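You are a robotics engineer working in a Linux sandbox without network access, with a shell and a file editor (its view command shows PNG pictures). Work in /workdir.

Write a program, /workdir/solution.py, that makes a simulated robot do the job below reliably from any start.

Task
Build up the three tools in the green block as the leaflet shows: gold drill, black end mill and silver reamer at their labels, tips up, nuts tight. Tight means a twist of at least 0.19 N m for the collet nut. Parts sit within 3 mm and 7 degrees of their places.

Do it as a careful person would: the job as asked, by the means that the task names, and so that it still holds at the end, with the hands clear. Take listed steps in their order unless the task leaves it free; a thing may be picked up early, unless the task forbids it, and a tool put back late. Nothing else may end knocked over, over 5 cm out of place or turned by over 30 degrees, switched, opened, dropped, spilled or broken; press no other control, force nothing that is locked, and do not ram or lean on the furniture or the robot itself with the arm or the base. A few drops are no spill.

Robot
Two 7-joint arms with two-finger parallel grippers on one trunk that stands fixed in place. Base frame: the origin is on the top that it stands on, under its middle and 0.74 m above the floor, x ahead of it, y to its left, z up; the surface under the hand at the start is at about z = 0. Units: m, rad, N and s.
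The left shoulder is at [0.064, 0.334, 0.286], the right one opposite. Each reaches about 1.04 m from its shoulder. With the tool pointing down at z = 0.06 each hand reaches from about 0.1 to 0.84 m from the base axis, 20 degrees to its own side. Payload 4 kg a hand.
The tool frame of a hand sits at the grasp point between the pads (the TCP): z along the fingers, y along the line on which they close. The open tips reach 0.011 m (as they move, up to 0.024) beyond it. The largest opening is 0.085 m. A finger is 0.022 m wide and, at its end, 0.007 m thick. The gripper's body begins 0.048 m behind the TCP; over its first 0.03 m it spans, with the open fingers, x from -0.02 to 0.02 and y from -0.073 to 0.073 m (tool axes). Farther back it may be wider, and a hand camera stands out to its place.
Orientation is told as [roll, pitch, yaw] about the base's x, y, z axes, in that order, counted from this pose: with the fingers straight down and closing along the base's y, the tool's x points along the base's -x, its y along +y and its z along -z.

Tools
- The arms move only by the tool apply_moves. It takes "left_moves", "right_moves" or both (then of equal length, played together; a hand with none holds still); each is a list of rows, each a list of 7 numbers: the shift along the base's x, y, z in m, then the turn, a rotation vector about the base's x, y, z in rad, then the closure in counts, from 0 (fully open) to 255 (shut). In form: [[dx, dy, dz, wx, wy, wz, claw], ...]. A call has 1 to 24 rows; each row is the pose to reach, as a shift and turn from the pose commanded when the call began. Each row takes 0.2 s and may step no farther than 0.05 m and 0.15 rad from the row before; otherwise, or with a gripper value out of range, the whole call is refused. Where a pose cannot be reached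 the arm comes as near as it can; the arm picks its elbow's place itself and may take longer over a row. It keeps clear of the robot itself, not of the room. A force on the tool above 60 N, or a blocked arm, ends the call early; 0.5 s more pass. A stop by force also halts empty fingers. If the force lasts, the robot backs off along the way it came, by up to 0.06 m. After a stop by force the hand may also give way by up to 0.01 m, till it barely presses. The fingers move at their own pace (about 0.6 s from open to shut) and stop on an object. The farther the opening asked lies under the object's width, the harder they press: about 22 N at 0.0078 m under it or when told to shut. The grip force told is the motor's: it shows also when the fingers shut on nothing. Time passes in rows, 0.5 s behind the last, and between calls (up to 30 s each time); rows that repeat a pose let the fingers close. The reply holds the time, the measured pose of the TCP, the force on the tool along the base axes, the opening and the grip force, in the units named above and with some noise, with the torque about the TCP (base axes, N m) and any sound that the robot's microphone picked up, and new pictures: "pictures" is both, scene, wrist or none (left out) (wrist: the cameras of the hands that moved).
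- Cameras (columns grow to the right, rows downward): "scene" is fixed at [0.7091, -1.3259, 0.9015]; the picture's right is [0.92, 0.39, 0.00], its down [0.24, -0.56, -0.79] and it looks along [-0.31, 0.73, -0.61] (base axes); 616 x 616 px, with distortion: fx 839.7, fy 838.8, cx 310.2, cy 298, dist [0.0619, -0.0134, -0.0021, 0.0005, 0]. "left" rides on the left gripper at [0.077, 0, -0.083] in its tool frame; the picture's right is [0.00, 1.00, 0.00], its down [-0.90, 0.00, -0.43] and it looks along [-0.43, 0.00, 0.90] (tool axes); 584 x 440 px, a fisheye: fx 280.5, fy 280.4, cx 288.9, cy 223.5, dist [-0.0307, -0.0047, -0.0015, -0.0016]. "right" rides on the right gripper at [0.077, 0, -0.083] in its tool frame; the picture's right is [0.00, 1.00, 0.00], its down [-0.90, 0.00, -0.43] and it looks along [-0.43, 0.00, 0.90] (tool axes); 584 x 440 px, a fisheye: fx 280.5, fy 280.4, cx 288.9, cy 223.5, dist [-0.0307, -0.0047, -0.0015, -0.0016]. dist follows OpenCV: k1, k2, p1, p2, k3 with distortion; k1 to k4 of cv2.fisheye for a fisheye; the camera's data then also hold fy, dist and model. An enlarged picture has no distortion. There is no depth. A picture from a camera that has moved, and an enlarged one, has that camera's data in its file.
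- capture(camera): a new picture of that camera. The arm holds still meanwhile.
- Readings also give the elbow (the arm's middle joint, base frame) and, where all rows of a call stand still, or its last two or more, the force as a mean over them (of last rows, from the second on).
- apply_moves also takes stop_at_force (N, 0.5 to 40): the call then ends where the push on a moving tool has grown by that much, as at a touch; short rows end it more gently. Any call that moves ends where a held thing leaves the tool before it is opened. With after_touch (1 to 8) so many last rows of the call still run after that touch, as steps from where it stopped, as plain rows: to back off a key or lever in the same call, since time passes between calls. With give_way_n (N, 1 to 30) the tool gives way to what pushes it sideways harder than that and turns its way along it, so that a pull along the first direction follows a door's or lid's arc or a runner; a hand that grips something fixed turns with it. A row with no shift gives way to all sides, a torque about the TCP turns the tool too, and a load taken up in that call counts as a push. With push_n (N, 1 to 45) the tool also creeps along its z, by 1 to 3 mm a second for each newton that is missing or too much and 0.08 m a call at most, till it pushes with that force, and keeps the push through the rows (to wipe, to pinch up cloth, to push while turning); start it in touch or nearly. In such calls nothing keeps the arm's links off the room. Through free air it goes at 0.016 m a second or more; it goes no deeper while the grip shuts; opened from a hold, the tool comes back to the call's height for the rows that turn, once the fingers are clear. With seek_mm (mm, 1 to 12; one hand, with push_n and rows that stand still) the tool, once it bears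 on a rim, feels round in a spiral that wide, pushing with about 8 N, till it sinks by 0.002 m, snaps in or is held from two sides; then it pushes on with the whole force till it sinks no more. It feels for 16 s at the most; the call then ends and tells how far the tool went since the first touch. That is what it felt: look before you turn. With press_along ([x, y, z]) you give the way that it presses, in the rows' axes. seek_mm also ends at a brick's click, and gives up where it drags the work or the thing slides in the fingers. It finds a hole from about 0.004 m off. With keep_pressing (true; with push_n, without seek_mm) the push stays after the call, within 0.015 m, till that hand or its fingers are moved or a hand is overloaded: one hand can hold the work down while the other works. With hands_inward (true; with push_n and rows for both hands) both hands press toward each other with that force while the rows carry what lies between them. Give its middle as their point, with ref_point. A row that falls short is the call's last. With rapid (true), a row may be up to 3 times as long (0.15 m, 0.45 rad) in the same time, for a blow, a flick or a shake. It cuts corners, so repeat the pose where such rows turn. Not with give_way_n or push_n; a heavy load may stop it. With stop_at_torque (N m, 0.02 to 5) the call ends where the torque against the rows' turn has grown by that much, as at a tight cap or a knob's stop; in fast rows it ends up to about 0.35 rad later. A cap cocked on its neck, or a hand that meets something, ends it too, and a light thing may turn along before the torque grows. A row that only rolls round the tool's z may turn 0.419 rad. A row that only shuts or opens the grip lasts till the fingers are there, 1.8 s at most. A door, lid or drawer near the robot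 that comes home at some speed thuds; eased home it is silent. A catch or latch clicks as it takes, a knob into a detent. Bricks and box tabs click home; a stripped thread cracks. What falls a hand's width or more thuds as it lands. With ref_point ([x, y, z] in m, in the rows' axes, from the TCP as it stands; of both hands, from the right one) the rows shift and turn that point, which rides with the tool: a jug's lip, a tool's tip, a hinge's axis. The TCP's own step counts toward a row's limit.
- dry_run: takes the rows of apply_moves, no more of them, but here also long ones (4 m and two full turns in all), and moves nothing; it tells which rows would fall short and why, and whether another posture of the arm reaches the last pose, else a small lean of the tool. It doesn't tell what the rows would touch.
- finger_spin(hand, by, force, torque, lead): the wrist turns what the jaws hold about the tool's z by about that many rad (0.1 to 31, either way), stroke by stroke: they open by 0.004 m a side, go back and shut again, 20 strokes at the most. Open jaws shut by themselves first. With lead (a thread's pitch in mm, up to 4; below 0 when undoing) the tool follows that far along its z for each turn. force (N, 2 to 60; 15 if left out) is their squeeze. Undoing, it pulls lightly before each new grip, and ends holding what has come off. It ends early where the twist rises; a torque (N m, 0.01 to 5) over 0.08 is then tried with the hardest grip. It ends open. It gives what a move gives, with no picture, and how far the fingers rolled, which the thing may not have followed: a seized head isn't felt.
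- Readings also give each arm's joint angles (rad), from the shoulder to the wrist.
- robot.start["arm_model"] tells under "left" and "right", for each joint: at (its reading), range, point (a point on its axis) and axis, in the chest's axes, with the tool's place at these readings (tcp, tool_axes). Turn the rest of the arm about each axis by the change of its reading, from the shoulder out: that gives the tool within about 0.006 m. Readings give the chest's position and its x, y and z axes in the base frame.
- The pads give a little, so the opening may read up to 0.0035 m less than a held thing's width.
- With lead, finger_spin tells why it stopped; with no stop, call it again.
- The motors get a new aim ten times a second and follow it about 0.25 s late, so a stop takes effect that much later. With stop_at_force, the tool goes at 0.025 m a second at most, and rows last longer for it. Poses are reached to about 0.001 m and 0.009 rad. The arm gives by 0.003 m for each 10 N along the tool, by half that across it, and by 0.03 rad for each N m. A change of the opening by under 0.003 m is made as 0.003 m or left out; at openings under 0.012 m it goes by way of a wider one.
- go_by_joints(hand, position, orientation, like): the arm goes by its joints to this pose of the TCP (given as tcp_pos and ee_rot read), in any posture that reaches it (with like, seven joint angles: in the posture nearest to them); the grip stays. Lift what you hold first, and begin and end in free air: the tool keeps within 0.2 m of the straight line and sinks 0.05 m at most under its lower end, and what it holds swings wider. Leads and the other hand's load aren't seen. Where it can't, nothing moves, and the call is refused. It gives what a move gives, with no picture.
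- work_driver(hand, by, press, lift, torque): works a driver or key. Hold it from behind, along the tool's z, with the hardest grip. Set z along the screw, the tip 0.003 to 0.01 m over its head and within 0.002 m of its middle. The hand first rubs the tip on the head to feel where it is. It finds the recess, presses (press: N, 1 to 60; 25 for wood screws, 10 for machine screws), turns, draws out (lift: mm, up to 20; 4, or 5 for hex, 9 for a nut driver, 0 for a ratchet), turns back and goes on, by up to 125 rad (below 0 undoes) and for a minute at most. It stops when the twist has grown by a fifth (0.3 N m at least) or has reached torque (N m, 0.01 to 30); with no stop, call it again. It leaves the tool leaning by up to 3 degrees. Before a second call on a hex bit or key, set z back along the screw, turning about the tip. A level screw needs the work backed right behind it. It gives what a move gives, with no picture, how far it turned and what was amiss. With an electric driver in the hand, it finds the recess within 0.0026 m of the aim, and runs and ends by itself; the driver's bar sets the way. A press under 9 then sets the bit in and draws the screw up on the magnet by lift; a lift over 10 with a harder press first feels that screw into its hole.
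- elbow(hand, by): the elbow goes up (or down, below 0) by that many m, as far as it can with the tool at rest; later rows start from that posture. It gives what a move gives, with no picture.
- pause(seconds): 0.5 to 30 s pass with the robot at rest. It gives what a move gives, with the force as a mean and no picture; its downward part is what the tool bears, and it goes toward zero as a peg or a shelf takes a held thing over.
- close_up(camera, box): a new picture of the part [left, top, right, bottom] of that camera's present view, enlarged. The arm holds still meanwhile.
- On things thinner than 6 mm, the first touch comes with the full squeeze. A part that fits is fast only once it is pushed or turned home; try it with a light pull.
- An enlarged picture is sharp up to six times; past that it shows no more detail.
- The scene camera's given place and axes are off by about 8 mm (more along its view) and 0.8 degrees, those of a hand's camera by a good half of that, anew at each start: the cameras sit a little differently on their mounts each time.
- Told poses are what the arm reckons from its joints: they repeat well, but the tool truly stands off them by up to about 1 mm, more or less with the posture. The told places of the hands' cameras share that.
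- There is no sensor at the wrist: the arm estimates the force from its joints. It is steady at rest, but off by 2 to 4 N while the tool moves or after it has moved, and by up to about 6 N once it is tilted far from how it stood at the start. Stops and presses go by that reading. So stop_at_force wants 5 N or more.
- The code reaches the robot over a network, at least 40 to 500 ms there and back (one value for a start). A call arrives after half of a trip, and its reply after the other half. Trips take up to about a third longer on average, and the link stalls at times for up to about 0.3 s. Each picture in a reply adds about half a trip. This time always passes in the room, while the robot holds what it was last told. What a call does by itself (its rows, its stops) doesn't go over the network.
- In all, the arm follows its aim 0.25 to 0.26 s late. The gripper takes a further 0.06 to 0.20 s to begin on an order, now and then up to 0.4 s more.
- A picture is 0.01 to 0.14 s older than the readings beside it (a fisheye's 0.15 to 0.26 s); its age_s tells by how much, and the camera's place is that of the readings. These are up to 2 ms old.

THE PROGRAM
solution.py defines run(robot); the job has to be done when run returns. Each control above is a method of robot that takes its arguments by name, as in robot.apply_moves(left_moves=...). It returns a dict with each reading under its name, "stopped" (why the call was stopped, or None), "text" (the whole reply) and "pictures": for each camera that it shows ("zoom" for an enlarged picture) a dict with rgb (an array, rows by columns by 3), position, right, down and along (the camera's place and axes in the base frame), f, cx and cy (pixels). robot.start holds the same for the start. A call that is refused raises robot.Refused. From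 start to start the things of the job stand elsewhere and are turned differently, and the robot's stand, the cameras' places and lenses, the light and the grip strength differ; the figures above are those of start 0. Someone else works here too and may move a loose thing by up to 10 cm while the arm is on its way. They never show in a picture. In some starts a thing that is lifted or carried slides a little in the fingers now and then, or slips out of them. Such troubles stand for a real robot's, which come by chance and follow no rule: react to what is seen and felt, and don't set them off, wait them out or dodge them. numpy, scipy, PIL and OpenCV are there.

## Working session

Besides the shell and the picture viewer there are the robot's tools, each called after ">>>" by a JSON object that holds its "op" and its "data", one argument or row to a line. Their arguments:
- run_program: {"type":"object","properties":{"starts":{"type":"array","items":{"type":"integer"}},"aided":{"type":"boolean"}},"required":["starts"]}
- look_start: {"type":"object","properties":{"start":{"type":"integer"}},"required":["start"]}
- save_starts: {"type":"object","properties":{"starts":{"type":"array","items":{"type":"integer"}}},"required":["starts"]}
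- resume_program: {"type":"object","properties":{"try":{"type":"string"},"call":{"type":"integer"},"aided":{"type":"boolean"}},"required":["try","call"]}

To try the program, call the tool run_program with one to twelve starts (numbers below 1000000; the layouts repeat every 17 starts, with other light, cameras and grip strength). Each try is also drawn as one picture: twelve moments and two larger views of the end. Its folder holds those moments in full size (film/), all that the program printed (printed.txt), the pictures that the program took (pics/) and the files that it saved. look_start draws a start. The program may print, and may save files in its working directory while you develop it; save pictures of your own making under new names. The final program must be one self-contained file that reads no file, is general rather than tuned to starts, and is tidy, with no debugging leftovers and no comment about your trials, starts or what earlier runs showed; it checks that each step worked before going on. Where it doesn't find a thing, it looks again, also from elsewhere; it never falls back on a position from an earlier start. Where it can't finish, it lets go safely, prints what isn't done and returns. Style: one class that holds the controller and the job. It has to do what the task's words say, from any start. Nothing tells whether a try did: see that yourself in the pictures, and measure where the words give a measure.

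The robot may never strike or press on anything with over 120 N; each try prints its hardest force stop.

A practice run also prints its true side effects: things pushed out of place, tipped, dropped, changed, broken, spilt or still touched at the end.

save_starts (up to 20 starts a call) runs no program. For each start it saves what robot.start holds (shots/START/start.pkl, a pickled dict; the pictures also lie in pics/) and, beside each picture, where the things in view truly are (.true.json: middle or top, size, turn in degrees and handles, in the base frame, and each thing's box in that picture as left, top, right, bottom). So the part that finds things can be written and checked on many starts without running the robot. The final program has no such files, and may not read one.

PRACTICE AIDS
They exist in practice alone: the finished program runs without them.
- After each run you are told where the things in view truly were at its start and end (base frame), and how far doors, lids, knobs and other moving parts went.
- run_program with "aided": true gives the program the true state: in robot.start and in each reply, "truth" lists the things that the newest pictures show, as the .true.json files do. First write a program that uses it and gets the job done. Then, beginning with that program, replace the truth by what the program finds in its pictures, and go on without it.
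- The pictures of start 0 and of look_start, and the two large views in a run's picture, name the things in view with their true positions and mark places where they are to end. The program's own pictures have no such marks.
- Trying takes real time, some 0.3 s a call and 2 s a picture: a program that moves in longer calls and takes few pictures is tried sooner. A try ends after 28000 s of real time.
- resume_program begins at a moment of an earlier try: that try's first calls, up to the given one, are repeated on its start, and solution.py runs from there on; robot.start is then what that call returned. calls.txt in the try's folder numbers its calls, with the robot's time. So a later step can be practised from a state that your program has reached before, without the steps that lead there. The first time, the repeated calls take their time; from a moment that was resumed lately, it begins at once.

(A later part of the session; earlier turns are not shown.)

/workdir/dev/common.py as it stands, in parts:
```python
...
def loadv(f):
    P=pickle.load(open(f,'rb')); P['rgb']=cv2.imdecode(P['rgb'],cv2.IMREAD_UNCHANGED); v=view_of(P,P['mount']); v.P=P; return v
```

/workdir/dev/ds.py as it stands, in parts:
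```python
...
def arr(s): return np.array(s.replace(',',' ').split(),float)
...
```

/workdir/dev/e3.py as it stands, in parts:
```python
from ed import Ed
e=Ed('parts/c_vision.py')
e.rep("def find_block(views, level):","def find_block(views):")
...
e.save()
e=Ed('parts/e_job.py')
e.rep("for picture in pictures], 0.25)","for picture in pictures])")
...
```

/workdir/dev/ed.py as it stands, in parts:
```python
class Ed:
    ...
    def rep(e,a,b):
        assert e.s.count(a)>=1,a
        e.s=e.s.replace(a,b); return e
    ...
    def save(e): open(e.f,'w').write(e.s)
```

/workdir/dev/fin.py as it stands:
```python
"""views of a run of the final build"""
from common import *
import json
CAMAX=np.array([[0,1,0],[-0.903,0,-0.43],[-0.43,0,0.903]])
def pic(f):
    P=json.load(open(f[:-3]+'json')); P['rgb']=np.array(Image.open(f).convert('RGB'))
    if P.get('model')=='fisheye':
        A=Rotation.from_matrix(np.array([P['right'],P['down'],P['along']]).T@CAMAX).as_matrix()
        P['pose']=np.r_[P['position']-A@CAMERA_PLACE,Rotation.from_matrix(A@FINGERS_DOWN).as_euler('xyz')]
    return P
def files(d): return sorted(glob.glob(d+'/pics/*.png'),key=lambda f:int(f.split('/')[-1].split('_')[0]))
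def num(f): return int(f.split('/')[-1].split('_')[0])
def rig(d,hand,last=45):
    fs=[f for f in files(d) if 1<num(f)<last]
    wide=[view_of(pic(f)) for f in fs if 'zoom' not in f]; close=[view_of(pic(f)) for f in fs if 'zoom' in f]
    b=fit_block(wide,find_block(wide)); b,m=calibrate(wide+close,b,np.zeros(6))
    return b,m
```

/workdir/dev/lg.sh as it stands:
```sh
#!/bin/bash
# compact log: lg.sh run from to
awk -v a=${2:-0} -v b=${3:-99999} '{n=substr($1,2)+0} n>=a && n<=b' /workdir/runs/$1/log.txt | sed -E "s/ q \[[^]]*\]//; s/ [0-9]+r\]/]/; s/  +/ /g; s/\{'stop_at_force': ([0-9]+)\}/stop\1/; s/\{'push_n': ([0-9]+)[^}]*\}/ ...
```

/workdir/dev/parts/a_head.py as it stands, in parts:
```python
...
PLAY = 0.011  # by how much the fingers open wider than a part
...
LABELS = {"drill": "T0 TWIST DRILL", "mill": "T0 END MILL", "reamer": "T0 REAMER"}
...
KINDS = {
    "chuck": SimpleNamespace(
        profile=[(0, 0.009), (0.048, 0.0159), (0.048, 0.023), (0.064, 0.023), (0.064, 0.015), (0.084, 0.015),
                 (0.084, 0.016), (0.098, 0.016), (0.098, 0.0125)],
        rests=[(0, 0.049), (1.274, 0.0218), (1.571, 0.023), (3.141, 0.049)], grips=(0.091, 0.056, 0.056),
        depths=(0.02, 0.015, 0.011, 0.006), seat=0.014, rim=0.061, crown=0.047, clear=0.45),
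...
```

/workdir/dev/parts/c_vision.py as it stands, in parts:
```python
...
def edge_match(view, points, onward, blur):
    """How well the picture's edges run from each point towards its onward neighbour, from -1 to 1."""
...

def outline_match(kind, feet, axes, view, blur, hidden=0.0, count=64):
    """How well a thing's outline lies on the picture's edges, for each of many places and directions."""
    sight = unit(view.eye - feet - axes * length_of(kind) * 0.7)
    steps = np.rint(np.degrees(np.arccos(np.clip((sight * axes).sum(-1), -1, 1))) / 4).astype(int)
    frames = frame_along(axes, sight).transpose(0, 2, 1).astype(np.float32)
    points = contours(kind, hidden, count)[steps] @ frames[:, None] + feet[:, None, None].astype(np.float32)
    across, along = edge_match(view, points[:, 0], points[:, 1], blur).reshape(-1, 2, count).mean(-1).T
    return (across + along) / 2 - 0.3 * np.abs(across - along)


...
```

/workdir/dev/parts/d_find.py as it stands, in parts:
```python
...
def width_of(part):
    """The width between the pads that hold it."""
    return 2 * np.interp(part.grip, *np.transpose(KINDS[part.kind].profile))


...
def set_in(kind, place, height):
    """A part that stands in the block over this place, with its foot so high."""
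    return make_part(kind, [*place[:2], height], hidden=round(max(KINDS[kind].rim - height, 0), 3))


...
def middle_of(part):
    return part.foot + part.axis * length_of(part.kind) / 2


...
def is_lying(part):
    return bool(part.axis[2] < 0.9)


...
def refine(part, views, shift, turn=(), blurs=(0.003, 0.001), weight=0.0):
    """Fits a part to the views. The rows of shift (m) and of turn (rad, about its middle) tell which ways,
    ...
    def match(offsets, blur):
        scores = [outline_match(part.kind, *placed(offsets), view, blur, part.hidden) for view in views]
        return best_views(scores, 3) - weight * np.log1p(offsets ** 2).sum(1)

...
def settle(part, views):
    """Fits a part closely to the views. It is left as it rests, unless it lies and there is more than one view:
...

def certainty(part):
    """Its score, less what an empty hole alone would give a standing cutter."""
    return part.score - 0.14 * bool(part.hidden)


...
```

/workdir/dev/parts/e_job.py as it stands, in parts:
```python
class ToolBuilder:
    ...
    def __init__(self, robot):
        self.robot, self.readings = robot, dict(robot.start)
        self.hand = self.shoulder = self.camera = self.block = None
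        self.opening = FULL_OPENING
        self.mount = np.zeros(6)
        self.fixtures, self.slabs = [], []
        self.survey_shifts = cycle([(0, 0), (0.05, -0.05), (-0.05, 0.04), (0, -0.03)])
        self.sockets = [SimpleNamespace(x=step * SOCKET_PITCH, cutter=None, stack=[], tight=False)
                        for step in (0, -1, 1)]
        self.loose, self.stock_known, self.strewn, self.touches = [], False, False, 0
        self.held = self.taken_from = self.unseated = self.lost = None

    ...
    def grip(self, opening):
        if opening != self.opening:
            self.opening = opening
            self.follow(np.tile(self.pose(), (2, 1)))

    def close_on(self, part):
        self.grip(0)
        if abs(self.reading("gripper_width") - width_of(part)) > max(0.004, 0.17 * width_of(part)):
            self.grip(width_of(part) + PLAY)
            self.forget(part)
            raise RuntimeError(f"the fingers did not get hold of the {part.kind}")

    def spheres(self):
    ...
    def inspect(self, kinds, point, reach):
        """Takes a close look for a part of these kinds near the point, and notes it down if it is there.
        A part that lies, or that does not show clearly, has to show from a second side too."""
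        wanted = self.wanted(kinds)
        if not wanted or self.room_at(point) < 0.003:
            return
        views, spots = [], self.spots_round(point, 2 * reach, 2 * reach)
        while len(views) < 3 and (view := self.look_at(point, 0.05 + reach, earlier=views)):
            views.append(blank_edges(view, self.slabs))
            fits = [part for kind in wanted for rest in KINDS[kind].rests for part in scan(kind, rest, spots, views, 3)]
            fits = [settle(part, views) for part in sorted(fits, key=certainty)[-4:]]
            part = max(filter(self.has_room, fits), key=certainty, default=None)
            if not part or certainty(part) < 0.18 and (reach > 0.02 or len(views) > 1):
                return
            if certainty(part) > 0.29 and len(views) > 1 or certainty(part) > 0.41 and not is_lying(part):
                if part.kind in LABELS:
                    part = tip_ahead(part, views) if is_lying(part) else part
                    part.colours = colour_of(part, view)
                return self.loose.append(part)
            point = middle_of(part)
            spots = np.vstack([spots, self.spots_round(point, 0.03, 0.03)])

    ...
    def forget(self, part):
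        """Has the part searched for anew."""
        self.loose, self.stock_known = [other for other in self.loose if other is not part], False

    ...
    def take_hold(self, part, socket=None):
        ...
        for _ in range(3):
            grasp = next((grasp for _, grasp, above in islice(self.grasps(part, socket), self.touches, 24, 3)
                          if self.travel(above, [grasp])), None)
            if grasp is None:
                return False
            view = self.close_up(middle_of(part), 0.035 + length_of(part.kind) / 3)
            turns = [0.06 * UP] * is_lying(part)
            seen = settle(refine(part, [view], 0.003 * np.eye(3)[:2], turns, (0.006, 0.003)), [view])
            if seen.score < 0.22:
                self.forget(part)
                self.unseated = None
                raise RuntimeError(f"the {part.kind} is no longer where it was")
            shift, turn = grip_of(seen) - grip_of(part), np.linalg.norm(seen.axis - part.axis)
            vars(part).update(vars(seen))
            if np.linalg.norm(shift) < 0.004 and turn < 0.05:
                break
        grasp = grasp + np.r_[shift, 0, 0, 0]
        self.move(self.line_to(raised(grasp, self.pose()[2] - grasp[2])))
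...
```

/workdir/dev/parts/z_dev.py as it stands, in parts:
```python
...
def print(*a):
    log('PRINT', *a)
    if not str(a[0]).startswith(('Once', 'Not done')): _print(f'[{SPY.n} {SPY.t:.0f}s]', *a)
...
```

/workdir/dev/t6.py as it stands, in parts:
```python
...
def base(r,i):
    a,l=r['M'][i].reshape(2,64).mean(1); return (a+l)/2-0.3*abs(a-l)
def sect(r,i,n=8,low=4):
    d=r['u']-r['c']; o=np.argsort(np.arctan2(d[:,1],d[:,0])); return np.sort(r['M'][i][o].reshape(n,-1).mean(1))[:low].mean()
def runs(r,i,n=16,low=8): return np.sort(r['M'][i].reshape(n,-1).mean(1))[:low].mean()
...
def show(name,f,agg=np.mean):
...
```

```bash
cd /workdir/dev; cat > t7.py <<'E'
from t6 import *
def leaning(p): return min(abs(np.arccos(np.clip(p['axis'][2],-1,1))-t) for t,_ in KINDS[p['kind']].rests)>0.01
for kind in ('chuck','collet','nut','mill'):
  for lean in (0,1):
    for nv in (2,3):
      for lab in ('true','false'):
        X=[]
        for e in E:
            C=[c for c in e.cands if c[1]['kind']==kind and c[0]==nv and c[2]==lab and leaning(c[1])==lean]
            if C:
                c=max(C,key=lambda c:c[1]['score']); X.append((round(float(c[1]['score']-.14*bool(c[1]['hidden'])),2),round(float(np.mean([sect(r,1) for r in c[3]])),2),round(float(c[1]['axis'][2]),1),e.tag[2:]))
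        X.sort()
        if X: print(kind,'lean' if lean else 'flat',nv,lab,len(X),*(X[:4] if lab=='true' else X[-4:]))
E
python3 t7.py
```

```text
noise [0.0012 0.0017 0.0033 0.0068 0.0094]
chuck flat 2 true 62 (0.27, 0.09, 1.0, '2_start105:515') (0.28, 0.16, 1.0, '2_start105:282') (0.31, 0.24, 1.0, '6_start11:37') (0.31, 0.28, 1.0, '1_start11:61')
chuck flat 3 true 4 (0.22, 0.13, 1.0, '2_start105:355') (0.32, 0.21, 1.0, '2_start105:593') (0.39, 0.35, 0.3, '6_start26:81') (0.43, 0.39, 1.0, '6_start8:91')
chuck lean 2 true 10 (0.37, 0.36, 0.0, '1_start38:226') (0.39, 0.34, 0.3, '1_start26:74') (0.39, 0.34, 0.3, '1_start43:72') (0.4, 0.38, 0.2, '6_start15:253')
chuck lean 2 false 1 (0.15, 0.02, 0.2, '6_start8:67')
chuck lean 3 true 1 (0.47, 0.45, 0.3, '6_start26:81')
collet flat 2 true 30 (0.31, 0.25, 0.1, '1_start38:347') (0.31, 0.27, 1.0, '2_start105:65') (0.32, 0.25, 1.0, '2_start105:567') (0.32, 0.26, 1.0, '1_start39:71')
collet flat 2 false 21 (0.18, -0.04, -1.0, '6_start26:87') (0.21, -0.02, -1.0, '6_start8:81') (0.21, 0.0, -1.0, '6_start15:523') (0.21, 0.01, 0.1, '1_start37:210')
collet flat 3 true 5 (0.25, 0.18, 0.1, '2_start102:517') (0.26, 0.17, 0.1, '2_start102:843') (0.26, 0.21, 0.1, '2_start102:390') (0.29, 0.2, 0.1, '1_start37:221')
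collet flat 3 false 10 (0.15, 0.08, 0.1, '6_start15:490') (0.16, 0.01, -1.0, '6_start21:609') (0.18, 0.02, -1.0, '6_start21:420') (0.19, -0.02, -1.0, '6_start22:66')
collet lean 2 true 5 (0.18, 0.08, -0.1, '6_start22:97') (0.23, 0.08, -0.4, '1_start39:329') (0.23, 0.16, -0.4, '1_start50:66') (0.24, 0.15, -0.5, '1_start39:260')
collet lean 2 false 8 (0.24, 0.11, -0.9, '6_start21:533') (0.29, 0.15, 0.0, '1_start37:210') (0.31, 0.16, -0.9, '6_start26:246') (0.34, 0.17, -0.9, '6_start15:506')
collet lean 3 true 3 (0.2, 0.12, -0.3, '2_start102:517') (0.21, 0.14, -0.5, '1_start37:443') (0.22, 0.15, -0.4, '1_start37:221')
collet lean 3 false 7 (0.26, 0.14, -0.8, '6_start15:502') (0.27, 0.12, -0.8, '6_start15:517') (0.28, 0.15, -0.8, '6_start26:281') (0.3, 0.16, -0.9, '6_start15:490')
nut flat 2 true 53 (0.37, 0.32, 1.0, '6_start21:684') (0.4, 0.36, 1.0, '6_start21:50') (0.42, 0.34, 1.0, '1_start38:325') (0.42, 0.39, 1.0, '1_start43:54')
nut flat 2 false 5 (0.17, 0.04, -0.0, '6_start8:67') (0.21, 0.06, -0.0, '6_start26:74') (0.21, 0.13, -0.0, '2_start105:46') (0.29, 0.1, -0.0, '1_start37:210')
nut flat 3 true 8 (0.33, 0.28, 1.0, '2_start105:496') (0.38, 0.31, 1.0, '2_start105:215') (0.4, 0.33, 1.0, '1_start38:610') (0.43, 0.37, 1.0, '2_start105:106')
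nut lean 2 false 4 (0.16, 0.02, -0.3, '6_start21:449') (0.16, 0.05, -0.4, '2_start102:540') (0.19, 0.03, 0.2, '2_start102:565') (0.27, 0.23, -0.9, '2_start105:46')
nut lean 3 false 2 (0.15, 0.03, 0.4, '6_start26:318') (0.16, 0.02, -0.4, '6_start15:490')
mill flat 2 true 10 (0.39, 0.46, 1.0, '1_start11:97') (0.4, 0.4, 1.0, '2_start105:81') (0.42, 0.53, 1.0, '6_start21:58') (0.43, 0.47, 1.0, '7_start12:66')
mill flat 2 false 48 (0.23, 0.25, 1.0, '2_start102:415') (0.23, 0.26, 1.0, '1_start37:229') (0.24, 0.09, -0.0, '6_start26:74') (0.43, 0.35, -0.0, '1_start37:210')
mill flat 3 true 1 (0.57, 0.54, -0.0, '1_start26:498')
mill flat 3 false 18 (0.21, 0.25, 1.0, '6_start21:493') (0.23, 0.13, -0.0, '6_start21:622') (0.23, 0.26, 1.0, '6_start26:305') (0.31, 0.35, 1.0, '6_start21:694')
mill lean 2 false 28 (0.31, 0.22, 0.4, '2_start102:664') (0.32, 0.2, 0.5, '2_start102:721') (0.33, 0.21, 0.5, '2_start102:415') (0.33, 0.22, 0.6, '2_start102:365')
mill lean 3 false 10 (0.21, 0.13, 0.5, '6_start21:572') (0.24, 0.1, 0.3, '6_start21:493') (0.24, 0.12, 0.4, '6_start21:694') (0.27, 0.14, 0.5, '6_start21:403')
```

```bash
cd /workdir/dev; cat > t7.py <<'E'
from t6 import *
def leaning(p): return min(abs(np.arccos(np.clip(p['axis'][2],-1,1))-t) for t,_ in KINDS[p['kind']].rests)>0.01
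def cert(c): return np.mean([(base(r,0)+runs(r,0))/2 for r in c[3]])-0.17*(c[1]['kind'] in LABELS)-0.08*leaning(c[1])
for kind in ('chuck','collet','nut','mill'):
    for nv in (1,'1s',2,3):
      for lab in ('true','false','near','other'):
        X=[]
        for e in E:
            C=[c for c in e.cands if c[1]['kind']==kind and (c[0]==nv or nv=='1s' and c[0]==1 and c[1]['axis'][2]>.9) and c[2]==lab]
            if lab=='near' and any(c[1]['kind']==kind and c[2]=='true' for c in e.cands): continue
            if C:
                c=max(C,key=cert); X.append((round(float(cert(c)),2),round(float(c[1]['axis'][2]),1),e.tag[2:].replace('_start','/')))
        X.sort()
        if X: print(kind,nv,lab,len(X),*(X[:4] if lab=='true' else X[-4:]), 'pct', np.percentile([x[0] for x in X],[25,50,75]).round(2))
E
python3 t7.py | tr -d "',"
```

```text
noise [0.0012 0.0017 0.0033 0.0068 0.0094]
chuck 1 true 90 (0.17 1.0 2/105:515) (0.18 1.0 2/105:238) (0.18 1.0 2/105:434) (0.21 1.0 2/105:282) pct [0.32 0.35 0.38]
chuck 1 false 15 (0.1 0.3 6/26:281) (0.11 -0.0 6/8:67) (0.12 -0.0 6/22:91) (0.12 -0.0 6/26:231) pct [0.09 0.09 0.1 ]
chuck 1 near 6 (0.11 1.0 2/105:442) (0.14 -1.0 2/105:63) (0.17 1.0 6/26:216) (0.18 -1.0 2/105:365) pct [0.1  0.12 0.16]
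chuck 1 other 36 (0.11 0.3 7/13:58) (0.12 -1.0 6/26:91) (0.12 0.3 1/43:44) (0.13 -1.0 6/26:446) pct [0.1  0.1  0.11]
chuck 1s true 71 (0.17 1.0 2/105:515) (0.18 1.0 2/105:238) (0.18 1.0 2/105:434) (0.21 1.0 2/105:282) pct [0.31 0.34 0.36]
chuck 1s near 3 (0.09 1.0 6/22:97) (0.11 1.0 2/105:442) (0.17 1.0 6/26:216) pct [0.1  0.11 0.14]
chuck 1s other 1 (0.08 1.0 6/26:91) pct [0.08 0.08 0.08]
chuck 2 true 62 (0.18 1.0 2/105:515) (0.2 1.0 2/105:282) (0.23 1.0 2/105:263) (0.23 1.0 2/105:413) pct [0.3  0.33 0.36]
chuck 2 false 1 (0.0 0.2 6/8:67) pct [0. 0. 0.]
chuck 2 other 17 (0.09 -0.9 1/39:318) (0.1 -1.0 6/15:201) (0.11 -0.9 1/43:539) (0.13 -0.9 1/38:615) pct [0.05 0.06 0.08]
chuck 3 true 4 (0.16 1.0 2/105:355) (0.25 1.0 2/105:593) (0.33 0.3 6/26:81) (0.37 1.0 6/8:91) pct [0.23 0.29 0.34]
chuck 3 other 1 (0.05 -0.9 1/43:44) pct [0.05 0.05 0.05]
collet 1 true 66 (0.19 0.1 1/37:221) (0.2 0.1 1/38:347) (0.22 0.1 2/102:390) (0.23 1.0 6/27:44) pct [0.33 0.38 0.46]
collet 1 false 89 (0.2 1.0 6/27:80) (0.2 1.0 6/8:81) (0.21 -1.0 6/26:246) (0.22 -1.0 6/15:502) pct [0.11 0.14 0.17]
collet 1 near 1 (0.09 0.1 2/105:411) pct [0.09 0.09 0.09]
collet 1 other 210 (0.27 -1.0 1/44:49) (0.27 -1.0 6/26:196) (0.28 1.0 1/38:615) (0.36 0.1 1/26:135) pct [0.12 0.17 0.21]
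collet 1s true 51 (0.23 1.0 6/27:44) (0.29 1.0 2/105:294) (0.3 1.0 1/26:48) (0.3 1.0 1/39:71) pct [0.35 0.44 0.47]
collet 1s false 46 (0.2 1.0 6/21:410) (0.2 1.0 6/22:66) (0.2 1.0 6/27:80) (0.2 1.0 6/8:81) pct [0.12 0.14 0.17]
collet 1s other 116 (0.22 1.0 6/26:91) (0.23 1.0 6/15:201) (0.24 1.0 6/8:83) (0.28 1.0 1/38:615) pct [0.13 0.15 0.17]
collet 2 true 30 (0.24 0.1 1/38:347) (0.26 1.0 2/105:65) (0.27 1.0 1/39:71) (0.27 1.0 2/105:56) pct [0.29 0.32 0.37]
collet 2 false 22 (0.1 -1.0 6/8:81) (0.11 -1.0 6/15:523) (0.15 -0.9 6/26:246) (0.16 -0.9 6/15:506) pct [0.07 0.08 0.09]
collet 2 other 85 (0.21 -0.9 1/39:249) (0.21 -0.9 6/26:91) (0.23 -1.0 1/38:615) (0.24 -0.9 1/44:227) pct [0.09 0.11 0.13]
collet 3 true 5 (0.2 0.1 2/102:517) (0.2 0.1 2/102:843) (0.21 0.1 2/102:390) (0.23 0.1 1/37:221) pct [0.2  0.21 0.23]
collet 3 false 15 (0.11 -0.8 6/15:517) (0.12 -0.8 6/15:502) (0.13 -0.8 6/26:281) (0.14 -0.9 6/15:490) pct [0.07 0.08 0.11]
collet 3 other 5 (0.04 0.0 6/26:81) (0.1 -1.0 1/26:44) (0.1 1.0 8/7:54) (0.12 1.0 1/43:44) pct [0.04 0.1  0.1 ]
nut 1 true 97 (0.33 1.0 1/21:54) (0.33 1.0 6/21:50) (0.37 1.0 1/11:83) (0.39 1.0 1/37:60) pct [0.48 0.52 0.57]
nut 1 false 51 (0.19 -0.0 2/105:525) (0.19 -0.0 6/22:91) (0.21 -0.0 6/8:67) (0.32 1.0 2/105:46) pct [0.1  0.11 0.13]
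nut 1 near 5 (0.12 -0.0 1/26:474) (0.23 -1.0 6/15:143) (0.24 -1.0 6/15:201) (0.33 -1.0 2/105:227) pct [0.12 0.23 0.24]
nut 1 other 187 (0.25 -0.0 6/26:196) (0.28 -1.0 6/22:44) (0.28 -0.0 1/38:93) (0.37 -1.0 2/105:63) pct [0.1  0.11 0.14]
nut 1s true 94 (0.33 1.0 1/21:54) (0.33 1.0 6/21:50) (0.37 1.0 1/11:83) (0.39 1.0 1/37:60) pct [0.47 0.52 0.57]
nut 1s false 6 (0.09 1.0 6/26:318) (0.1 1.0 6/8:94) (0.19 1.0 2/105:51) (0.32 1.0 2/105:46) pct [0.09 0.1  0.17]
nut 1s near 2 (0.16 1.0 6/15:201) (0.17 1.0 6/15:143) pct [0.16 0.16 0.17]
nut 1s other 13 (0.19 1.0 6/15:37) (0.22 1.0 6/14:39) (0.22 1.0 6/22:44) (0.29 1.0 2/105:63) pct [0.11 0.14 0.19]
nut 2 true 53 (0.33 1.0 6/21:684) (0.35 1.0 6/21:50) (0.36 1.0 1/38:325) (0.36 1.0 1/43:54) pct [0.4  0.43 0.47]
nut 2 false 8 (0.09 -0.0 6/8:67) (0.12 -0.0 6/26:74) (0.16 -0.0 1/37:210) (0.17 -0.9 2/105:46) pct [0.03 0.08 0.13]
nut 2 near 4 (0.11 -0.0 1/26:474) (0.23 -0.8 6/15:201) (0.27 -1.0 2/105:227) (0.38 -1.0 6/15:143) pct [0.2  0.25 0.3 ]
nut 2 other 49 (0.15 -0.0 1/26:68) (0.17 -0.0 1/38:226) (0.17 -0.0 1/43:67) (0.21 -0.0 1/38:93) pct [0.08 0.1  0.11]
nut 3 true 8 (0.28 1.0 2/105:496) (0.32 1.0 2/105:215) (0.35 1.0 1/38:610) (0.38 1.0 2/105:106) pct [0.34 0.4  0.41]
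nut 3 false 2 (0.01 -0.4 6/15:490) (0.01 0.4 6/26:318) pct [0.01 0.01 0.01]
nut 3 other 2 (0.03 -0.4 1/37:443) (0.09 -0.3 6/26:81) pct [0.04 0.06 0.08]
mill 1 true 46 (0.28 1.0 2/105:81) (0.3 1.0 6/21:58) (0.33 1.0 1/11:91) (0.34 1.0 7/12:66) pct [0.42 0.44 0.47]
mill 1 false 141 (0.18 1.0 2/102:869) (0.2 -0.0 6/22:91) (0.2 -0.0 6/26:231) (0.23 -0.0 1/37:210) pct [-0.07 -0.03  0.11]
mill 1 near 12 (-0.05 -0.0 6/15:244) (-0.04 -0.0 6/21:410) (-0.01 -0.0 2/105:72) (0.03 1.0 2/105:496) pct [-0.07 -0.06 -0.05]
mill 1 other 256 (0.25 -0.0 6/21:82) (0.25 1.0 6/26:196) (0.27 -0.0 1/21:87) (0.27 1.0 1/43:67) pct [-0.06 -0.02  0.05]
mill 1s true 46 (0.28 1.0 2/105:81) (0.3 1.0 6/21:58) (0.33 1.0 1/11:91) (0.34 1.0 7/12:66) pct [0.42 0.44 0.47]
mill 1s false 43 (0.16 1.0 6/21:694) (0.17 1.0 2/102:733) (0.17 1.0 6/21:493) (0.18 1.0 2/102:869) pct [0.11 0.12 0.14]
mill 1s near 1 (0.03 1.0 2/105:496) pct [0.03 0.03 0.03]
mill 1s other 84 (0.2 1.0 2/105:297) (0.25 1.0 1/21:87) (0.25 1.0 6/26:196) (0.27 1.0 1/43:67) pct [-0.01  0.05  0.1 ]
mill 2 true 10 (0.3 1.0 2/105:81) (0.31 1.0 1/11:97) (0.33 1.0 7/12:66) (0.36 1.0 6/21:58) pct [0.34 0.38 0.42]
mill 2 false 53 (0.13 1.0 2/102:859) (0.13 1.0 2/102:869) (0.14 1.0 2/102:415) (0.16 -0.0 1/37:210) pct [-0.08 -0.01  0.11]
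mill 2 near 2 (-0.09 -0.0 6/15:244) (-0.07 -0.0 6/21:684) pct [-0.08 -0.08 -0.08]
mill 2 other 95 (0.07 -0.0 1/44:62) (0.07 0.4 1/26:135) (0.09 0.4 6/21:82) (0.12 0.5 1/38:226) pct [-0.1  -0.06 -0.02]
mill 3 true 1 (0.36 -0.0 1/26:498) pct [0.36 0.36 0.36]
mill 3 false 22 (0.11 1.0 6/21:616) (0.12 1.0 6/21:493) (0.14 1.0 6/26:305) (0.23 1.0 6/21:694) pct [-0.07  0.08  0.11]
mill 3 near 1 (-0.16 0.2 6/22:66) pct [-0.16 -0.16 -0.16]
mill 3 other 11 (-0.05 -0.0 2/102:843) (-0.05 0.6 6/26:81) (-0.04 -0.0 2/102:517) (0.13 1.0 6/8:91) pct [-0.07 -0.05 -0.05]
```

```bash
cd /workdir/dev; cat ed.py; cat > e1.py <<'E'
from ed import Ed
e=Ed('parts/c_vision.py')
e.rep('''def outline_match(kind, feet, axes, view, blur, hidden=0.0, count=64):
    """How well a thing's outline lies on the picture's edges, for each of many places and directions."""
    sight''','''def outline_edges(kind, feet, axes, view, blur, hidden, count=64):
    """How well each point of a thing's outline lies on the picture's edges, for each of many places and directions."""
    sight''').rep('''    across, along = edge_match(view, points[:, 0], points[:, 1], blur).reshape(-1, 2, count).mean(-1).T
    return''','''    return edge_match(view, points[:, 0], points[:, 1], blur)


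def outline_match(kind, feet, axes, view, blur, hidden=0.0, count=64):
    """The same for the outline as a whole: its edges across and along the thing both have to show."""
    across, along = outline_edges(kind, feet, axes, view, blur, hidden, count).reshape(-1, 2, count).mean(-1).T
    return''').save()
e=Ed('parts/d_find.py')
e.rep('''def certainty(part):
    """Its score, less what an empty hole alone would give a standing cutter."""
    return part.score - 0.14 * bool(part.hidden)
''','''def certainty(part, views):
    """How sure it is that a fitted part is there: a real one shows also along the weaker half of its outline.
    A cutter's plain outline, and that of a part that leans, are more easily matched by chance."""
    edges = [outline_edges(part.kind, part.foot[None], part.axis[None], view, 0.001, part.hidden) for view in views]
    weaker = np.sort(np.reshape(edges, (len(views), 16, -1)).mean(-1))[:, :8].mean()
    leans = min(abs(np.cos(tilt) - part.axis[2]) for tilt, _ in KINDS[part.kind].rests) > 0.01
    return (part.score + weaker) / 2 - 0.17 * (part.kind in LABELS) - 0.08 * leans
''').save()
e=Ed('parts/e_job.py')
e.rep('''            fits = [settle(part, views) for part in sorted(fits, key=certainty)[-4:]]
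            part = max(filter(self.has_room, fits), key=certainty, default=None)
            if not part or certainty(part) < 0.18 and (reach > 0.02 or len(views) > 1):
                return
            if certainty(part) > 0.29 and len(views) > 1 or certainty(part) > 0.41 and not is_lying(part):
                if part.kind in LABELS:
''','''            fits = [settle(part, views) for part in sorted(fits, key=partial(certainty, views=views))[-4:]]
            part = max(filter(self.has_room, fits), key=partial(certainty, views=views), default=None)
            if not part or certainty(part, views) < 0.12 and (reach > 0.02 or len(views) > 1):
                return
            missed = any(np.linalg.norm(middle_of(part) - place) < 0.02 for place in self.misses)
            if certainty(part, views) > [0.35 + is_lying(part), 0.25, 0.25 if missed else 0.165][len(views) - 1]:
                if part.kind in LABELS:
''').rep('''        A part that lies, or that does not show clearly, has to show from a second side too."""''','''        A part that lies, or that does not show clearly, has to show from more sides; a faint one does not count
        where the fingers have found nothing before."""''').rep('''self.loose, self.stock_known, self.strewn, self.touches = [], False, False, 0''','''self.loose, self.misses, self.stock_known, self.strewn, self.touches = [], [], False, False, 0''').rep('''            self.grip(width_of(part) + PLAY)
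            self.forget(part)
''','''            self.grip(width_of(part) + PLAY)
            self.misses.append(middle_of(part))
            self.forget(part)
''').rep('''            if seen.score < 0.22:
''','''            if certainty(seen, [view]) < 0.12:
''').save()
E
python3 e1.py; grep -n "certainty" parts/*.py | cut -c1-150
```

```text
class Ed:
    def __init__(e,f): e.f='/workdir/dev/'+f; e.s=open(e.f).read()
    def rep(e,a,b):
        assert e.s.count(a)>=1,a
        e.s=e.s.replace(a,b); return e
    def block(e,start,end,new):
        a=e.s.index(start); b=e.s.index(end,a+1) if end else len(e.s); e.s=e.s[:a]+new+e.s[b:]; return e
    def save(e): open(e.f,'w').write(e.s)
parts/d_find.py:123:def certainty(part, views):
parts/e_job.py:389:            fits = [settle(part, views) for part in sorted(fits, key=partial(certainty, views=views))[-4:]]
parts/e_job.py:390:            part = max(filter(self.has_room, fits), key=partial(certainty, views=views), default=None)
parts/e_job.py:391:            if not part or certainty(part, views) < 0.12 and (reach > 0.02 or len(views) > 1):
parts/e_job.py:394:            if certainty(part, views) > [0.35 + is_lying(part), 0.25, 0.25 if missed else 0.165][len(views) - 1]:
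parts/e_job.py:526:            if certainty(seen, [view]) < 0.12:
```

```bash
cd /workdir/dev; cat > e1.py <<'E'
from ed import Ed
Ed('parts/d_find.py').rep('''    return (part.score + weaker) / 2 - 0.17 * (part.kind in LABELS) - 0.08 * leans''','''    return (part.score + weaker) / 2 - (part.kind in LABELS) * (0.17 if part.hidden else 0.08) - 0.08 * leans''').rep('''    A cutter's plain outline, and that of a part that leans, are more easily matched by chance."""''','''    A part that leans is more easily matched by chance, and so is a plain cutter, above all by an empty hole."""''').save()
E
python3 e1.py; cat > t8.py <<'E'
from ds import *
import multiprocessing as mp
cv2.setNumThreads(1)
S=[]
for d in sorted(glob.glob('../runs/026_*')+glob.glob('../runs/031_*')):
    vs={int(f[-8:-4]):f for f in glob.glob(d+'/v_*.pkl')}; step=''
    for l in open(d+'/log.txt'):
        if '=====' in l: step=l
        m=re.match(r'\[(\d+) .*\] sight (\w+) mid \[([^\]]*)\].* ERR \[([^\]]*)\] true tilt (\S+)',l)
        if m and 'install' in step:
            n=int(m.group(1)); ks=sorted(k for k in vs if k<=n)[-2:]
            if np.linalg.norm(arr(m.group(4)))<4: S.append((d[8:]+f':{n}',m.group(2),arr(m.group(3)),[vs[k] for k in ks]))
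NEXT={'chuck':'collet','collet':'mill','drill':'nut','mill':'nut','reamer':'nut'}
def crown(name,base,V):
    kind=KINDS[name]
    rises=[0] if name in LABELS else np.arange(0,min(max(kind.rim-kind.seat,0.012),0.02),0.003)
    fits=[refine(set_in(name,base,h),V,0.0007*np.eye(3),0.02*np.eye(3)[:2],(0.002,),0.01) for h in np.add(kind.seat,rises)]
    p=max(fits,key=lambda f:f.score)
    return np.mean([outline_match(name,p.foot[None],p.axis[None],v,0.002,kind.crown) for v in V]),p.foot[2]-kind.seat,np.degrees(np.arccos(p.axis[2]))
def one(s):
    tag,name,mid,fs=s; V=[loadv(f) for f in fs]; base=mid*[1,1,0]
    return crown(name,base,V),crown(NEXT[name],base,V) if name in NEXT else None
with mp.Pool(2) as P: Rr=P.map(one,S)
for k in ('chuck','collet','cutter','nut'):
    g=lambda n:'cutter' if n in LABELS else n
    T=sorted((round(float(r[0][0]),2),s[0]) for s,r in zip(S,Rr) if g(s[1])==k); F=sorted((round(float(r[1][0]),2),s[0]) for s,r in zip(S,Rr) if r[1] and g(NEXT[s[1]])==k)
    print(k,len(T),T[:3],np.median([t[0] for t in T]),'false',F[-3:])
    A=np.array([r[0][1:] for s,r in zip(S,Rr) if g(s[1])==k]); print('   rise mm',(1e3*np.percentile(A[:,0],[0,10,50,90,100])).round(1),'tilt',np.percentile(A[:,1],[50,90,100]).round(1))
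E
export OMP_NUM_THREADS=1 OPENBLAS_NUM_THREADS=1; time python3 t8.py
```

```text
chuck 55 [(0.57, '031_start38:120'), (0.6, '031_start21:114'), (0.6, '031_start21:205')] 0.72 false []
   rise mm [-1.3 -0.4  0.1  0.9  6.2] tilt [0.6 1.1 1.4]
collet 50 [(0.31, '031_start37:381'), (0.37, '031_start26:401'), (0.4, '031_start11:243')] 0.475 false [(0.18, '026_start26:494'), (0.18, '031_start39:194'), (0.2, '026_start14:90')]
   rise mm [-0.1  0.4  1.1  1.6  2. ] tilt [0.8 1.6 2.5]
cutter 45 [(0.62, '026_start11:313'), (0.62, '031_start21:374'), (0.62, '031_start38:464')] 0.75 false [(0.42, '031_start39:438'), (0.44, '026_start22:264'), (0.45, '031_start21:330')]
   rise mm [-1.7 -0.8 -0.2  0.2  0.4] tilt [0.4 0.8 2.6]
nut 42 [(0.53, '026_start11:353'), (0.54, '031_start21:648'), (0.54, '031_start38:848')] 0.625 false [(0.19, '031_start50:254'), (0.2, '026_start27:362'), (0.23, '031_start21:374')]
   rise mm [-0.4  0.3  1.   1.5  3.2] tilt [0.5 0.8 6. ]
real	0m36.569s
user	1m8.907s
sys	0m1.972s
```

```bash
cd /workdir/dev; cat ../runs/032_start108/printed.txt; awk '{printf "%s:%s:%s ", $1, int($2), substr($4,1,5)} END{print ""}' ../runs/032_start108/calls.txt | tr ' ' '\n' | sed -n '370,720p' | awk -F: '{if($3!=p){printf "\n%s@%s %s", $1,$2,$3; c=1} else c++; if($3==p) printf "."; p=$3}' | tr '\n' ' ' | fold -w 200
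```

```text
Once more: the nut is not tight yet.
Once more: the nut is not tight yet.
The three tools are built and their nuts are tight.
 370@926 go_by. 372@931 dry_r 373@935 apply................................................................ 438@1071 close 439@1078 go_by 440@1079 close 441@1082 go_by. 443@1085 dry_r 444@1086 close 4
45@1088 apply... 449@1100 go_by. 451@1103 dry_r 452@1105 apply... 456@1116 close 457@1121 go_by 458@1122 close 459@1125 go_by 460@1125 dry_r 461@1129 apply.............................................
................... 526@1267 close 527@1278 go_by 528@1278 close 529@1280 apply. 531@1296 go_by 532@1297 dry_r 533@1301 apply............................ 562@1349 close 563@1360 go_by 564@1360 close 5
65@1364 go_by. 567@1368 dry_r 568@1368 close 569@1370 apply... 573@1384 go_by. 575@1386 dry_r 576@1387 apply... 580@1399 close 581@1406 go_by 582@1407 close 583@1411 go_by 584@1411 dry_r 585@1416 appl
y................................................................ 650@1549 close 651@1555 go_by 652@1555 close 653@1557 apply. 655@1562 go_by 656@1562 dry_r 657@1567 apply............................ 
686@1615 close 687@1620 go_by 688@1621 close 689@1623 apply. @ 
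```

```bash
cd /workdir/dev; grep -h -A0 "sight nut" ../runs/031_*/log.txt | awk '{print}' | sed -E 's/.*tilt ([0-9.]+) score ([0-9.]+) ERR \[([^]]*)\].*foot ([0-9.]+).*/\4 \2 \3/' | sort -n | awk '$1<0.105{printf "%s(%s) ",$1,$5}'; echo; grep -c . /dev/null; for s in 104; do awk '{printf "%s:%s:%s ", $1, int($2), substr($4,1,5)} END{print ""}' ../runs/032_start$s/calls.txt | tr ' ' '\n' | sed -n '75,260p' | awk -F: '{if($3!=p){printf "\n%s@%s %s", $1,$2,$3; c=1} else c++; if($3==p) printf "."; p=$3}' | tr '\n' ' ' | fold -w 200; done
```

```text
--() --() --() --() --() --() --() --() --() --() --() --() --() --() --() --() --() --() --() --() --() --() --() --() --() --() --() --() --() --() --() --() --() --() --() --() --() --() --() --() --() --() --() --() --() --() --() --() --() --() --() --() --() --() --() --() --() --() --() --() --() 0.0994(-2.6) 0.0994(-2.6) 0.0995(-2.5) 0.0995(-2.5) 0.0997(-2.3) 0.0999(-2.1) 0.1(-2.) 0.1003(-1.7) 0.1003(-1.7) 0.1003(-1.7) 0.1005(-1.5) 0.1005(-1.5) 0.1005(-1.5) 0.1006(-1.4) 0.1007(-1.3) 0.1007(-1.3) 0.101(-1.) 0.1011(-0.9) 0.1012(-0.8) 0.1013(-0.7) 0.1013(-0.7) 0.1013(-0.7) 0.1013(-0.7) 0.1014(-0.6) 0.1015(-0.5) 0.1016(-0.4) 0.1016(-0.4) 0.1019(-0.1) 0.1019(-0.1) 0.1024(0.3) 
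0
 75@134 apply. 77@143 go_by 78@143 dry_r 79@148 apply........ 88@163 close 89@167 go_by 90@167 close 91@169 apply. 93@173 go_by 94@173 dry_r 95@177 apply....... 103@189 close 104@193 go_by 105@194 clo
se 106@198 go_by 107@198 dry_r 108@198 close 109@199 apply... 113@209 go_by 114@209 dry_r 115@210 apply... 119@223 go_by 120@224 dry_r 121@228 apply........ 130@242 close 131@248 go_by 132@248 close 1
33@249 apply.. 136@253 go_by 137@254 dry_r 138@257 apply...... 145@267 close 146@278 go_by 147@278 close 148@282 go_by. 150@285 dry_r 151@285 close 152@287 apply... 156@296 go_by. 158@298 dry_r 159@30
0 apply... 163@313 go_by 164@314 dry_r 165@318 apply......... 175@335 close 176@340 go_by 177@340 close 178@342 apply.. 181@346 go_by 182@346 dry_r 183@350 apply..... 189@359 close 190@363 go_by 191@3
63 close 192@366 apply 193@369 go_by 194@369 dry_r 195@370 close 196@371 apply...... 203@388 go_by 204@389 captu 205@392 go_by 206@392 captu 207@395 go_by 208@395 captu 209@400 go_by 210@400 captu 211
@405 go_by 212@405 captu 213@408 go_by 214@408 captu 215@412 go_by 216@412 captu 217@419 go_by 218@419 captu 219@422 go_by. 221@424 close 222@427 go_by 223@427 close 224@432 go_by 225@432 close 226@43
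5 go_by 227@435 close 228@439 go_by 229@439 close 230@441 go_by 231@441 close 232@443 go_by 233@443 close 234@446 go_by 235@446 close 236@447 go_by 237@448 close 238@449 go_by 239@449 close 240@453 go
_by 241@453 close 242@456 apply 243@457 go_by 244@458 dry_r 245@458 close 246@459 apply... 250@472 go_by 251@472 dry_r 252@472 close 253@473 apply... 257@482 close 258@487 go_by 259@487 close 260@491 
go_by
```

```bash
cd /workdir; dev/lg.sh 031_start11 520 572 200 | sed -E "s/\{'rapid': True\}/R/" | cut -c1-130
```

```text
[520 1073s] apply 2 [0.3987 -0.3712 0.1233] [-0.003 -0.003 -2.606] F [-1.7 3.1 2.5] Tz -0.15 w 0.042 24.7 
[521 1076s] apply 7 R [0.3997 -0.3711 0.1231] [-0.003 -0.003 0.944] F [-3.4 1.1 3.3] Tz 0.04 w 0.042 23.9 
[522 1078s] apply 2 [0.3997 -0.3711 0.1231] [-0.004 -0.003 0.942] F [-0.8 1. 0.2] Tz 0.0 w 0.0532 0.0 
[523 1081s] apply 7 R [0.3996 -0.3722 0.1224] [0.002 0.005 -2.602] F [-0.4 1.1 -0.1] Tz -0.08 w 0.0532 0.0 
[524 1082s] apply 2 [0.3988 -0.3714 0.1229] [0. 0.002 -2.606] F [-0.4 0.6 -0.5] Tz 0.03 w 0.042 24.8 
[525 1085s] apply 7 R [0.4 -0.3714 0.1228] [-0.003 -0.005 0.944] F [-2.1 1.2 2.9] Tz 0.07 w 0.042 24.9 
[526 1087s] apply 2 [0.3992 -0.3718 0.1216] [0. 0.004 0.946] F [1.4 1.1 0.8] Tz 0.0 w 0.0532 0.1 
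[527 1089s] apply 7 R [0.3991 -0.372 0.1227] [0.002 0.003 -2.599] F [-0.6 2.7 0.5] Tz -0.14 w 0.0532 0.1 
[528 1091s] apply 2 [0.3988 -0.3718 0.1227] [-0.007 0.004 -2.601] F [-1.3 4. 0.9] Tz -0.12 w 0.042 24.2 
[529 1094s] apply 7 R [0.4 -0.3711 0.1229] [-0.003 -0.005 0.948] F [-1.8 0.9 0.3] Tz -0.03 w 0.042 24.4 
[530 1096s] apply 2 [0.399 -0.3714 0.1217] [-0.005 -0.002 0.948] F [1.2 0.5 0.] Tz -0.11 w 0.0532 0.0 
[531 1098s] apply 7 R [0.3994 -0.3723 0.1228] [-0.004 0.004 -2.602] F [-0.6 0.1 -0.3] Tz -0.15 w 0.0532 0.2 
[532 1100s] apply 2 [0.3989 -0.3718 0.1226] [-0.006 0.004 -2.606] F [-0.1 0.8 0.] Tz 0.12 w 0.042 24.8 
[533 1103s] apply 7 R [0.3996 -0.3711 0.1226] [-0.005 -0.003 0.943] F [-2.7 0.7 1.4] Tz 0.02 w 0.042 24.8 
[534 1104s] apply 2 [0.399 -0.3714 0.1214] [-0.001 0.003 0.944] F [-0.4 1.8 0.4] Tz 0.16 w 0.0532 0.0 
[535 1107s] apply 7 R [0.3996 -0.3721 0.1229] [0.002 0.005 -2.602] F [0.7 2. -0.6] Tz -0.13 w 0.0532 0.0 
[536 1108s] apply 2 [0.3991 -0.3715 0.1226] [-0.002 0.003 -2.607] F [0.8 2.2 -0.6] Tz -0.13 w 0.042 24.8 
[537 1111s] apply 7 R [0.3998 -0.3709 0.1225] [-0.005 0. 0.948] F [-2.6 1.8 2.5] Tz -0.06 w 0.042 24.7 
[538 1113s] apply 2 [0.3989 -0.3717 0.1215] [-0.003 -0.003 0.946] F [1.1 1.7 1.2] Tz -0.12 w 0.0532 0.0 
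[539 1115s] apply 7 R [0.3991 -0.3718 0.1232] [-0.003 0. -2.595] F [0.3 1.2 -0.5] Tz -0.12 w 0.0532 0.0 
[540 1117s] apply 2 [0.3992 -0.3716 0.1229] [-0.005 -0.002 -2.604] F [0.1 0.7 -1.4] Tz 0.06 w 0.042 24.2 
[541 1120s] apply 7 R [0.3997 -0.371 0.123] [-0.005 0.002 0.944] F [-2.4 0.6 1.2] Tz -0.14 w 0.042 24.5 
[542 1122s] apply 2 [0.3988 -0.3714 0.1217] [-0.005 0.002 0.946] F [0.2 2.2 0.4] Tz -0.11 w 0.0536 0.1 
[543 1124s] apply 7 R [0.3992 -0.3717 0.1227] [0.002 -0.002 -2.601] F [0.4 1.6 -1.1] Tz -0.12 w 0.0532 0.0 
[544 1126s] apply 2 [0.3991 -0.3712 0.1228] [-0.002 -0.004 -2.604] F [-0.6 3.5 -0.8] Tz 0.01 w 0.042 24.7 
[545 1128s] apply 7 R [0.4002 -0.3709 0.1233] [-0.007 0. 0.955] F [-3.3 0.7 2.6] Tz 0.13 w 0.042 24.6 
[546 1130s] apply 2 [0.4002 -0.3708 0.1233] [-0.007 0. 0.955] F [-1.2 0.7 -1.2] Tz -0.15 w 0.0532 0.0 
[547 1133s] apply 7 R [0.3991 -0.372 0.1233] [-0.005 -0.002 -2.599] F [0.5 1.3 0.1] Tz -0.07 w 0.0532 0.2 
[548 1135s] apply 2 [0.3994 -0.3713 0.123] [-0.005 -0.002 -2.602] F [-1.2 2.9 0.5] Tz 0.07 w 0.042 24.6 
[549 1138s] apply 7 R [0.4004 -0.3705 0.1235] [-0.006 0.002 0.956] F [-2.4 1.6 3.4] Tz 0.17 w 0.042 24.8 
[550 1139s] apply 2 [0.4004 -0.3704 0.1235] [-0.007 0. 0.956] F [-0.9 0.7 0.] Tz -0.02 w 0.0532 0.2 
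[551 1142s] apply 7 R [0.3992 -0.3713 0.1228] [-0.005 -0.002 -2.602] F [1.3 1.2 0.5] Tz 0.06 w 0.0532 0.1 
[552 1143s] apply 1 R [0.3994 -0.3711 0.1224] [0. -0.002 -2.702] F [0.1 0.5 -0.6] Tz 0.1 w 0.0532 0.1 
[553 1144s] apply 1 R [0.3996 -0.3715 0.1232] [-0.001 -0.002 -2.798] F [0.5 0.3 -0.9] Tz 0.23 w 0.0532 0.1 
[554 1145s] apply 1 R [0.3996 -0.3716 0.123] [-0.004 -0.001 -2.901] F [1.4 0.5 -0.7] Tz -0.25 w 0.0532 0.1 
[555 1146s] apply 1 R [0.3995 -0.3715 0.1229] [-0.004 -0.002 -2.993] F [1.1 1. -0.4] Tz -0.09 w 0.0532 0.1 
[556 1147s] apply 1 R [0.3996 -0.3721 0.1225] [-0.003 -0.001 -3.094] F [-0.2 1.1 0.8] Tz -0.09 w 0.0532 0.1 
[557 1148s] apply 1 R [0.3997 -0.3719 0.1226] [-0.003 -0.002 3.095] F [-0.2 1.7 -0.7] Tz 0.1 w 0.0532 0.0 
[558 1149s] apply 1 R [0.3994 -0.3719 0.1222] [-0.003 -0.004 2.993] F [-0.2 1.5 -0.6] Tz 0.06 w 0.0532 0.0 
[559 1150s] apply 1 R [0.3994 -0.3721 0.1222] [-0.003 -0.002 2.901] F [0. 2.9 0.4] Tz -0.23 w 0.0532 0.0 
[559 1150s] twist -0.021
[560 1152s] apply 2 R [0.3995 -0.3721 0.1228] [0.002 0. -2.601] F [-0.7 1.1 -0.7] Tz 0.09 w 0.0532 0.1 
[561 1154s] apply 2 [0.399 -0.3716 0.1238] [-0.002 0. -2.602] F [-1.3 2.1 2.1] Tz -0.12 w 0.042 25.1 
[562 1155s] apply 1 R [0.3985 -0.3716 0.1235] [-0.002 -0.002 -2.695] F [-0.3 0.9 0.] Tz 0.21 w 0.042 24.8 
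[563 1156s] apply 1 R [0.3999 -0.371 0.1234] [-0.003 0.005 -2.794] F [0.8 2.1 0.] Tz 0.25 w 0.042 24.8 
[564 1157s] apply 1 R [0.3987 -0.3712 0.1234] [-0.002 0. -2.89] F [-0.1 2.5 1.3] Tz 0.23 w 0.042 24.7 
[565 1158s] apply 1 R [0.3992 -0.3711 0.1233] [-0.005 -0.004 -2.985] F [-2.4 2.9 1.4] Tz 0.07 w 0.042 24.9 
[566 1159s] apply 1 R [0.3995 -0.3712 0.123] [-0.005 -0.004 -3.087] F [-0.7 1.9 0.5] Tz 0.11 w 0.042 24.6 
[567 1160s] apply 1 R [0.3994 -0.3711 0.123] [0. 0. 3.1] F [-0.9 1.5 1.] Tz 0.21 w 0.042 24.8 
[568 1161s] apply 1 R [0.399 -0.3711 0.1231] [-0.002 -0.005 3.006] F [-2.6 2.5 2.] Tz 0.11 w 0.042 25.3 
[569 1162s] apply 1 R [0.3998 -0.3713 0.1231] [-0.006 -0.002 2.91] F [0.5 3.3 1.2] Tz 0.21 w 0.042 24.8 
[569 1162s] twist 0.175
[570 1163s] apply 2 [0.399 -0.372 0.1231] [-0.006 -0.002 2.9] F [0.6 2.4 0.9] Tz -0.05 w 0.0536 0.0 
[571 1166s] apply 7 [0.3991 -0.371 0.1831] [-0.006 0. 2.9] F [0.9 2.1 -1.9] Tz -0.16 w 0.0536 0.1 
```

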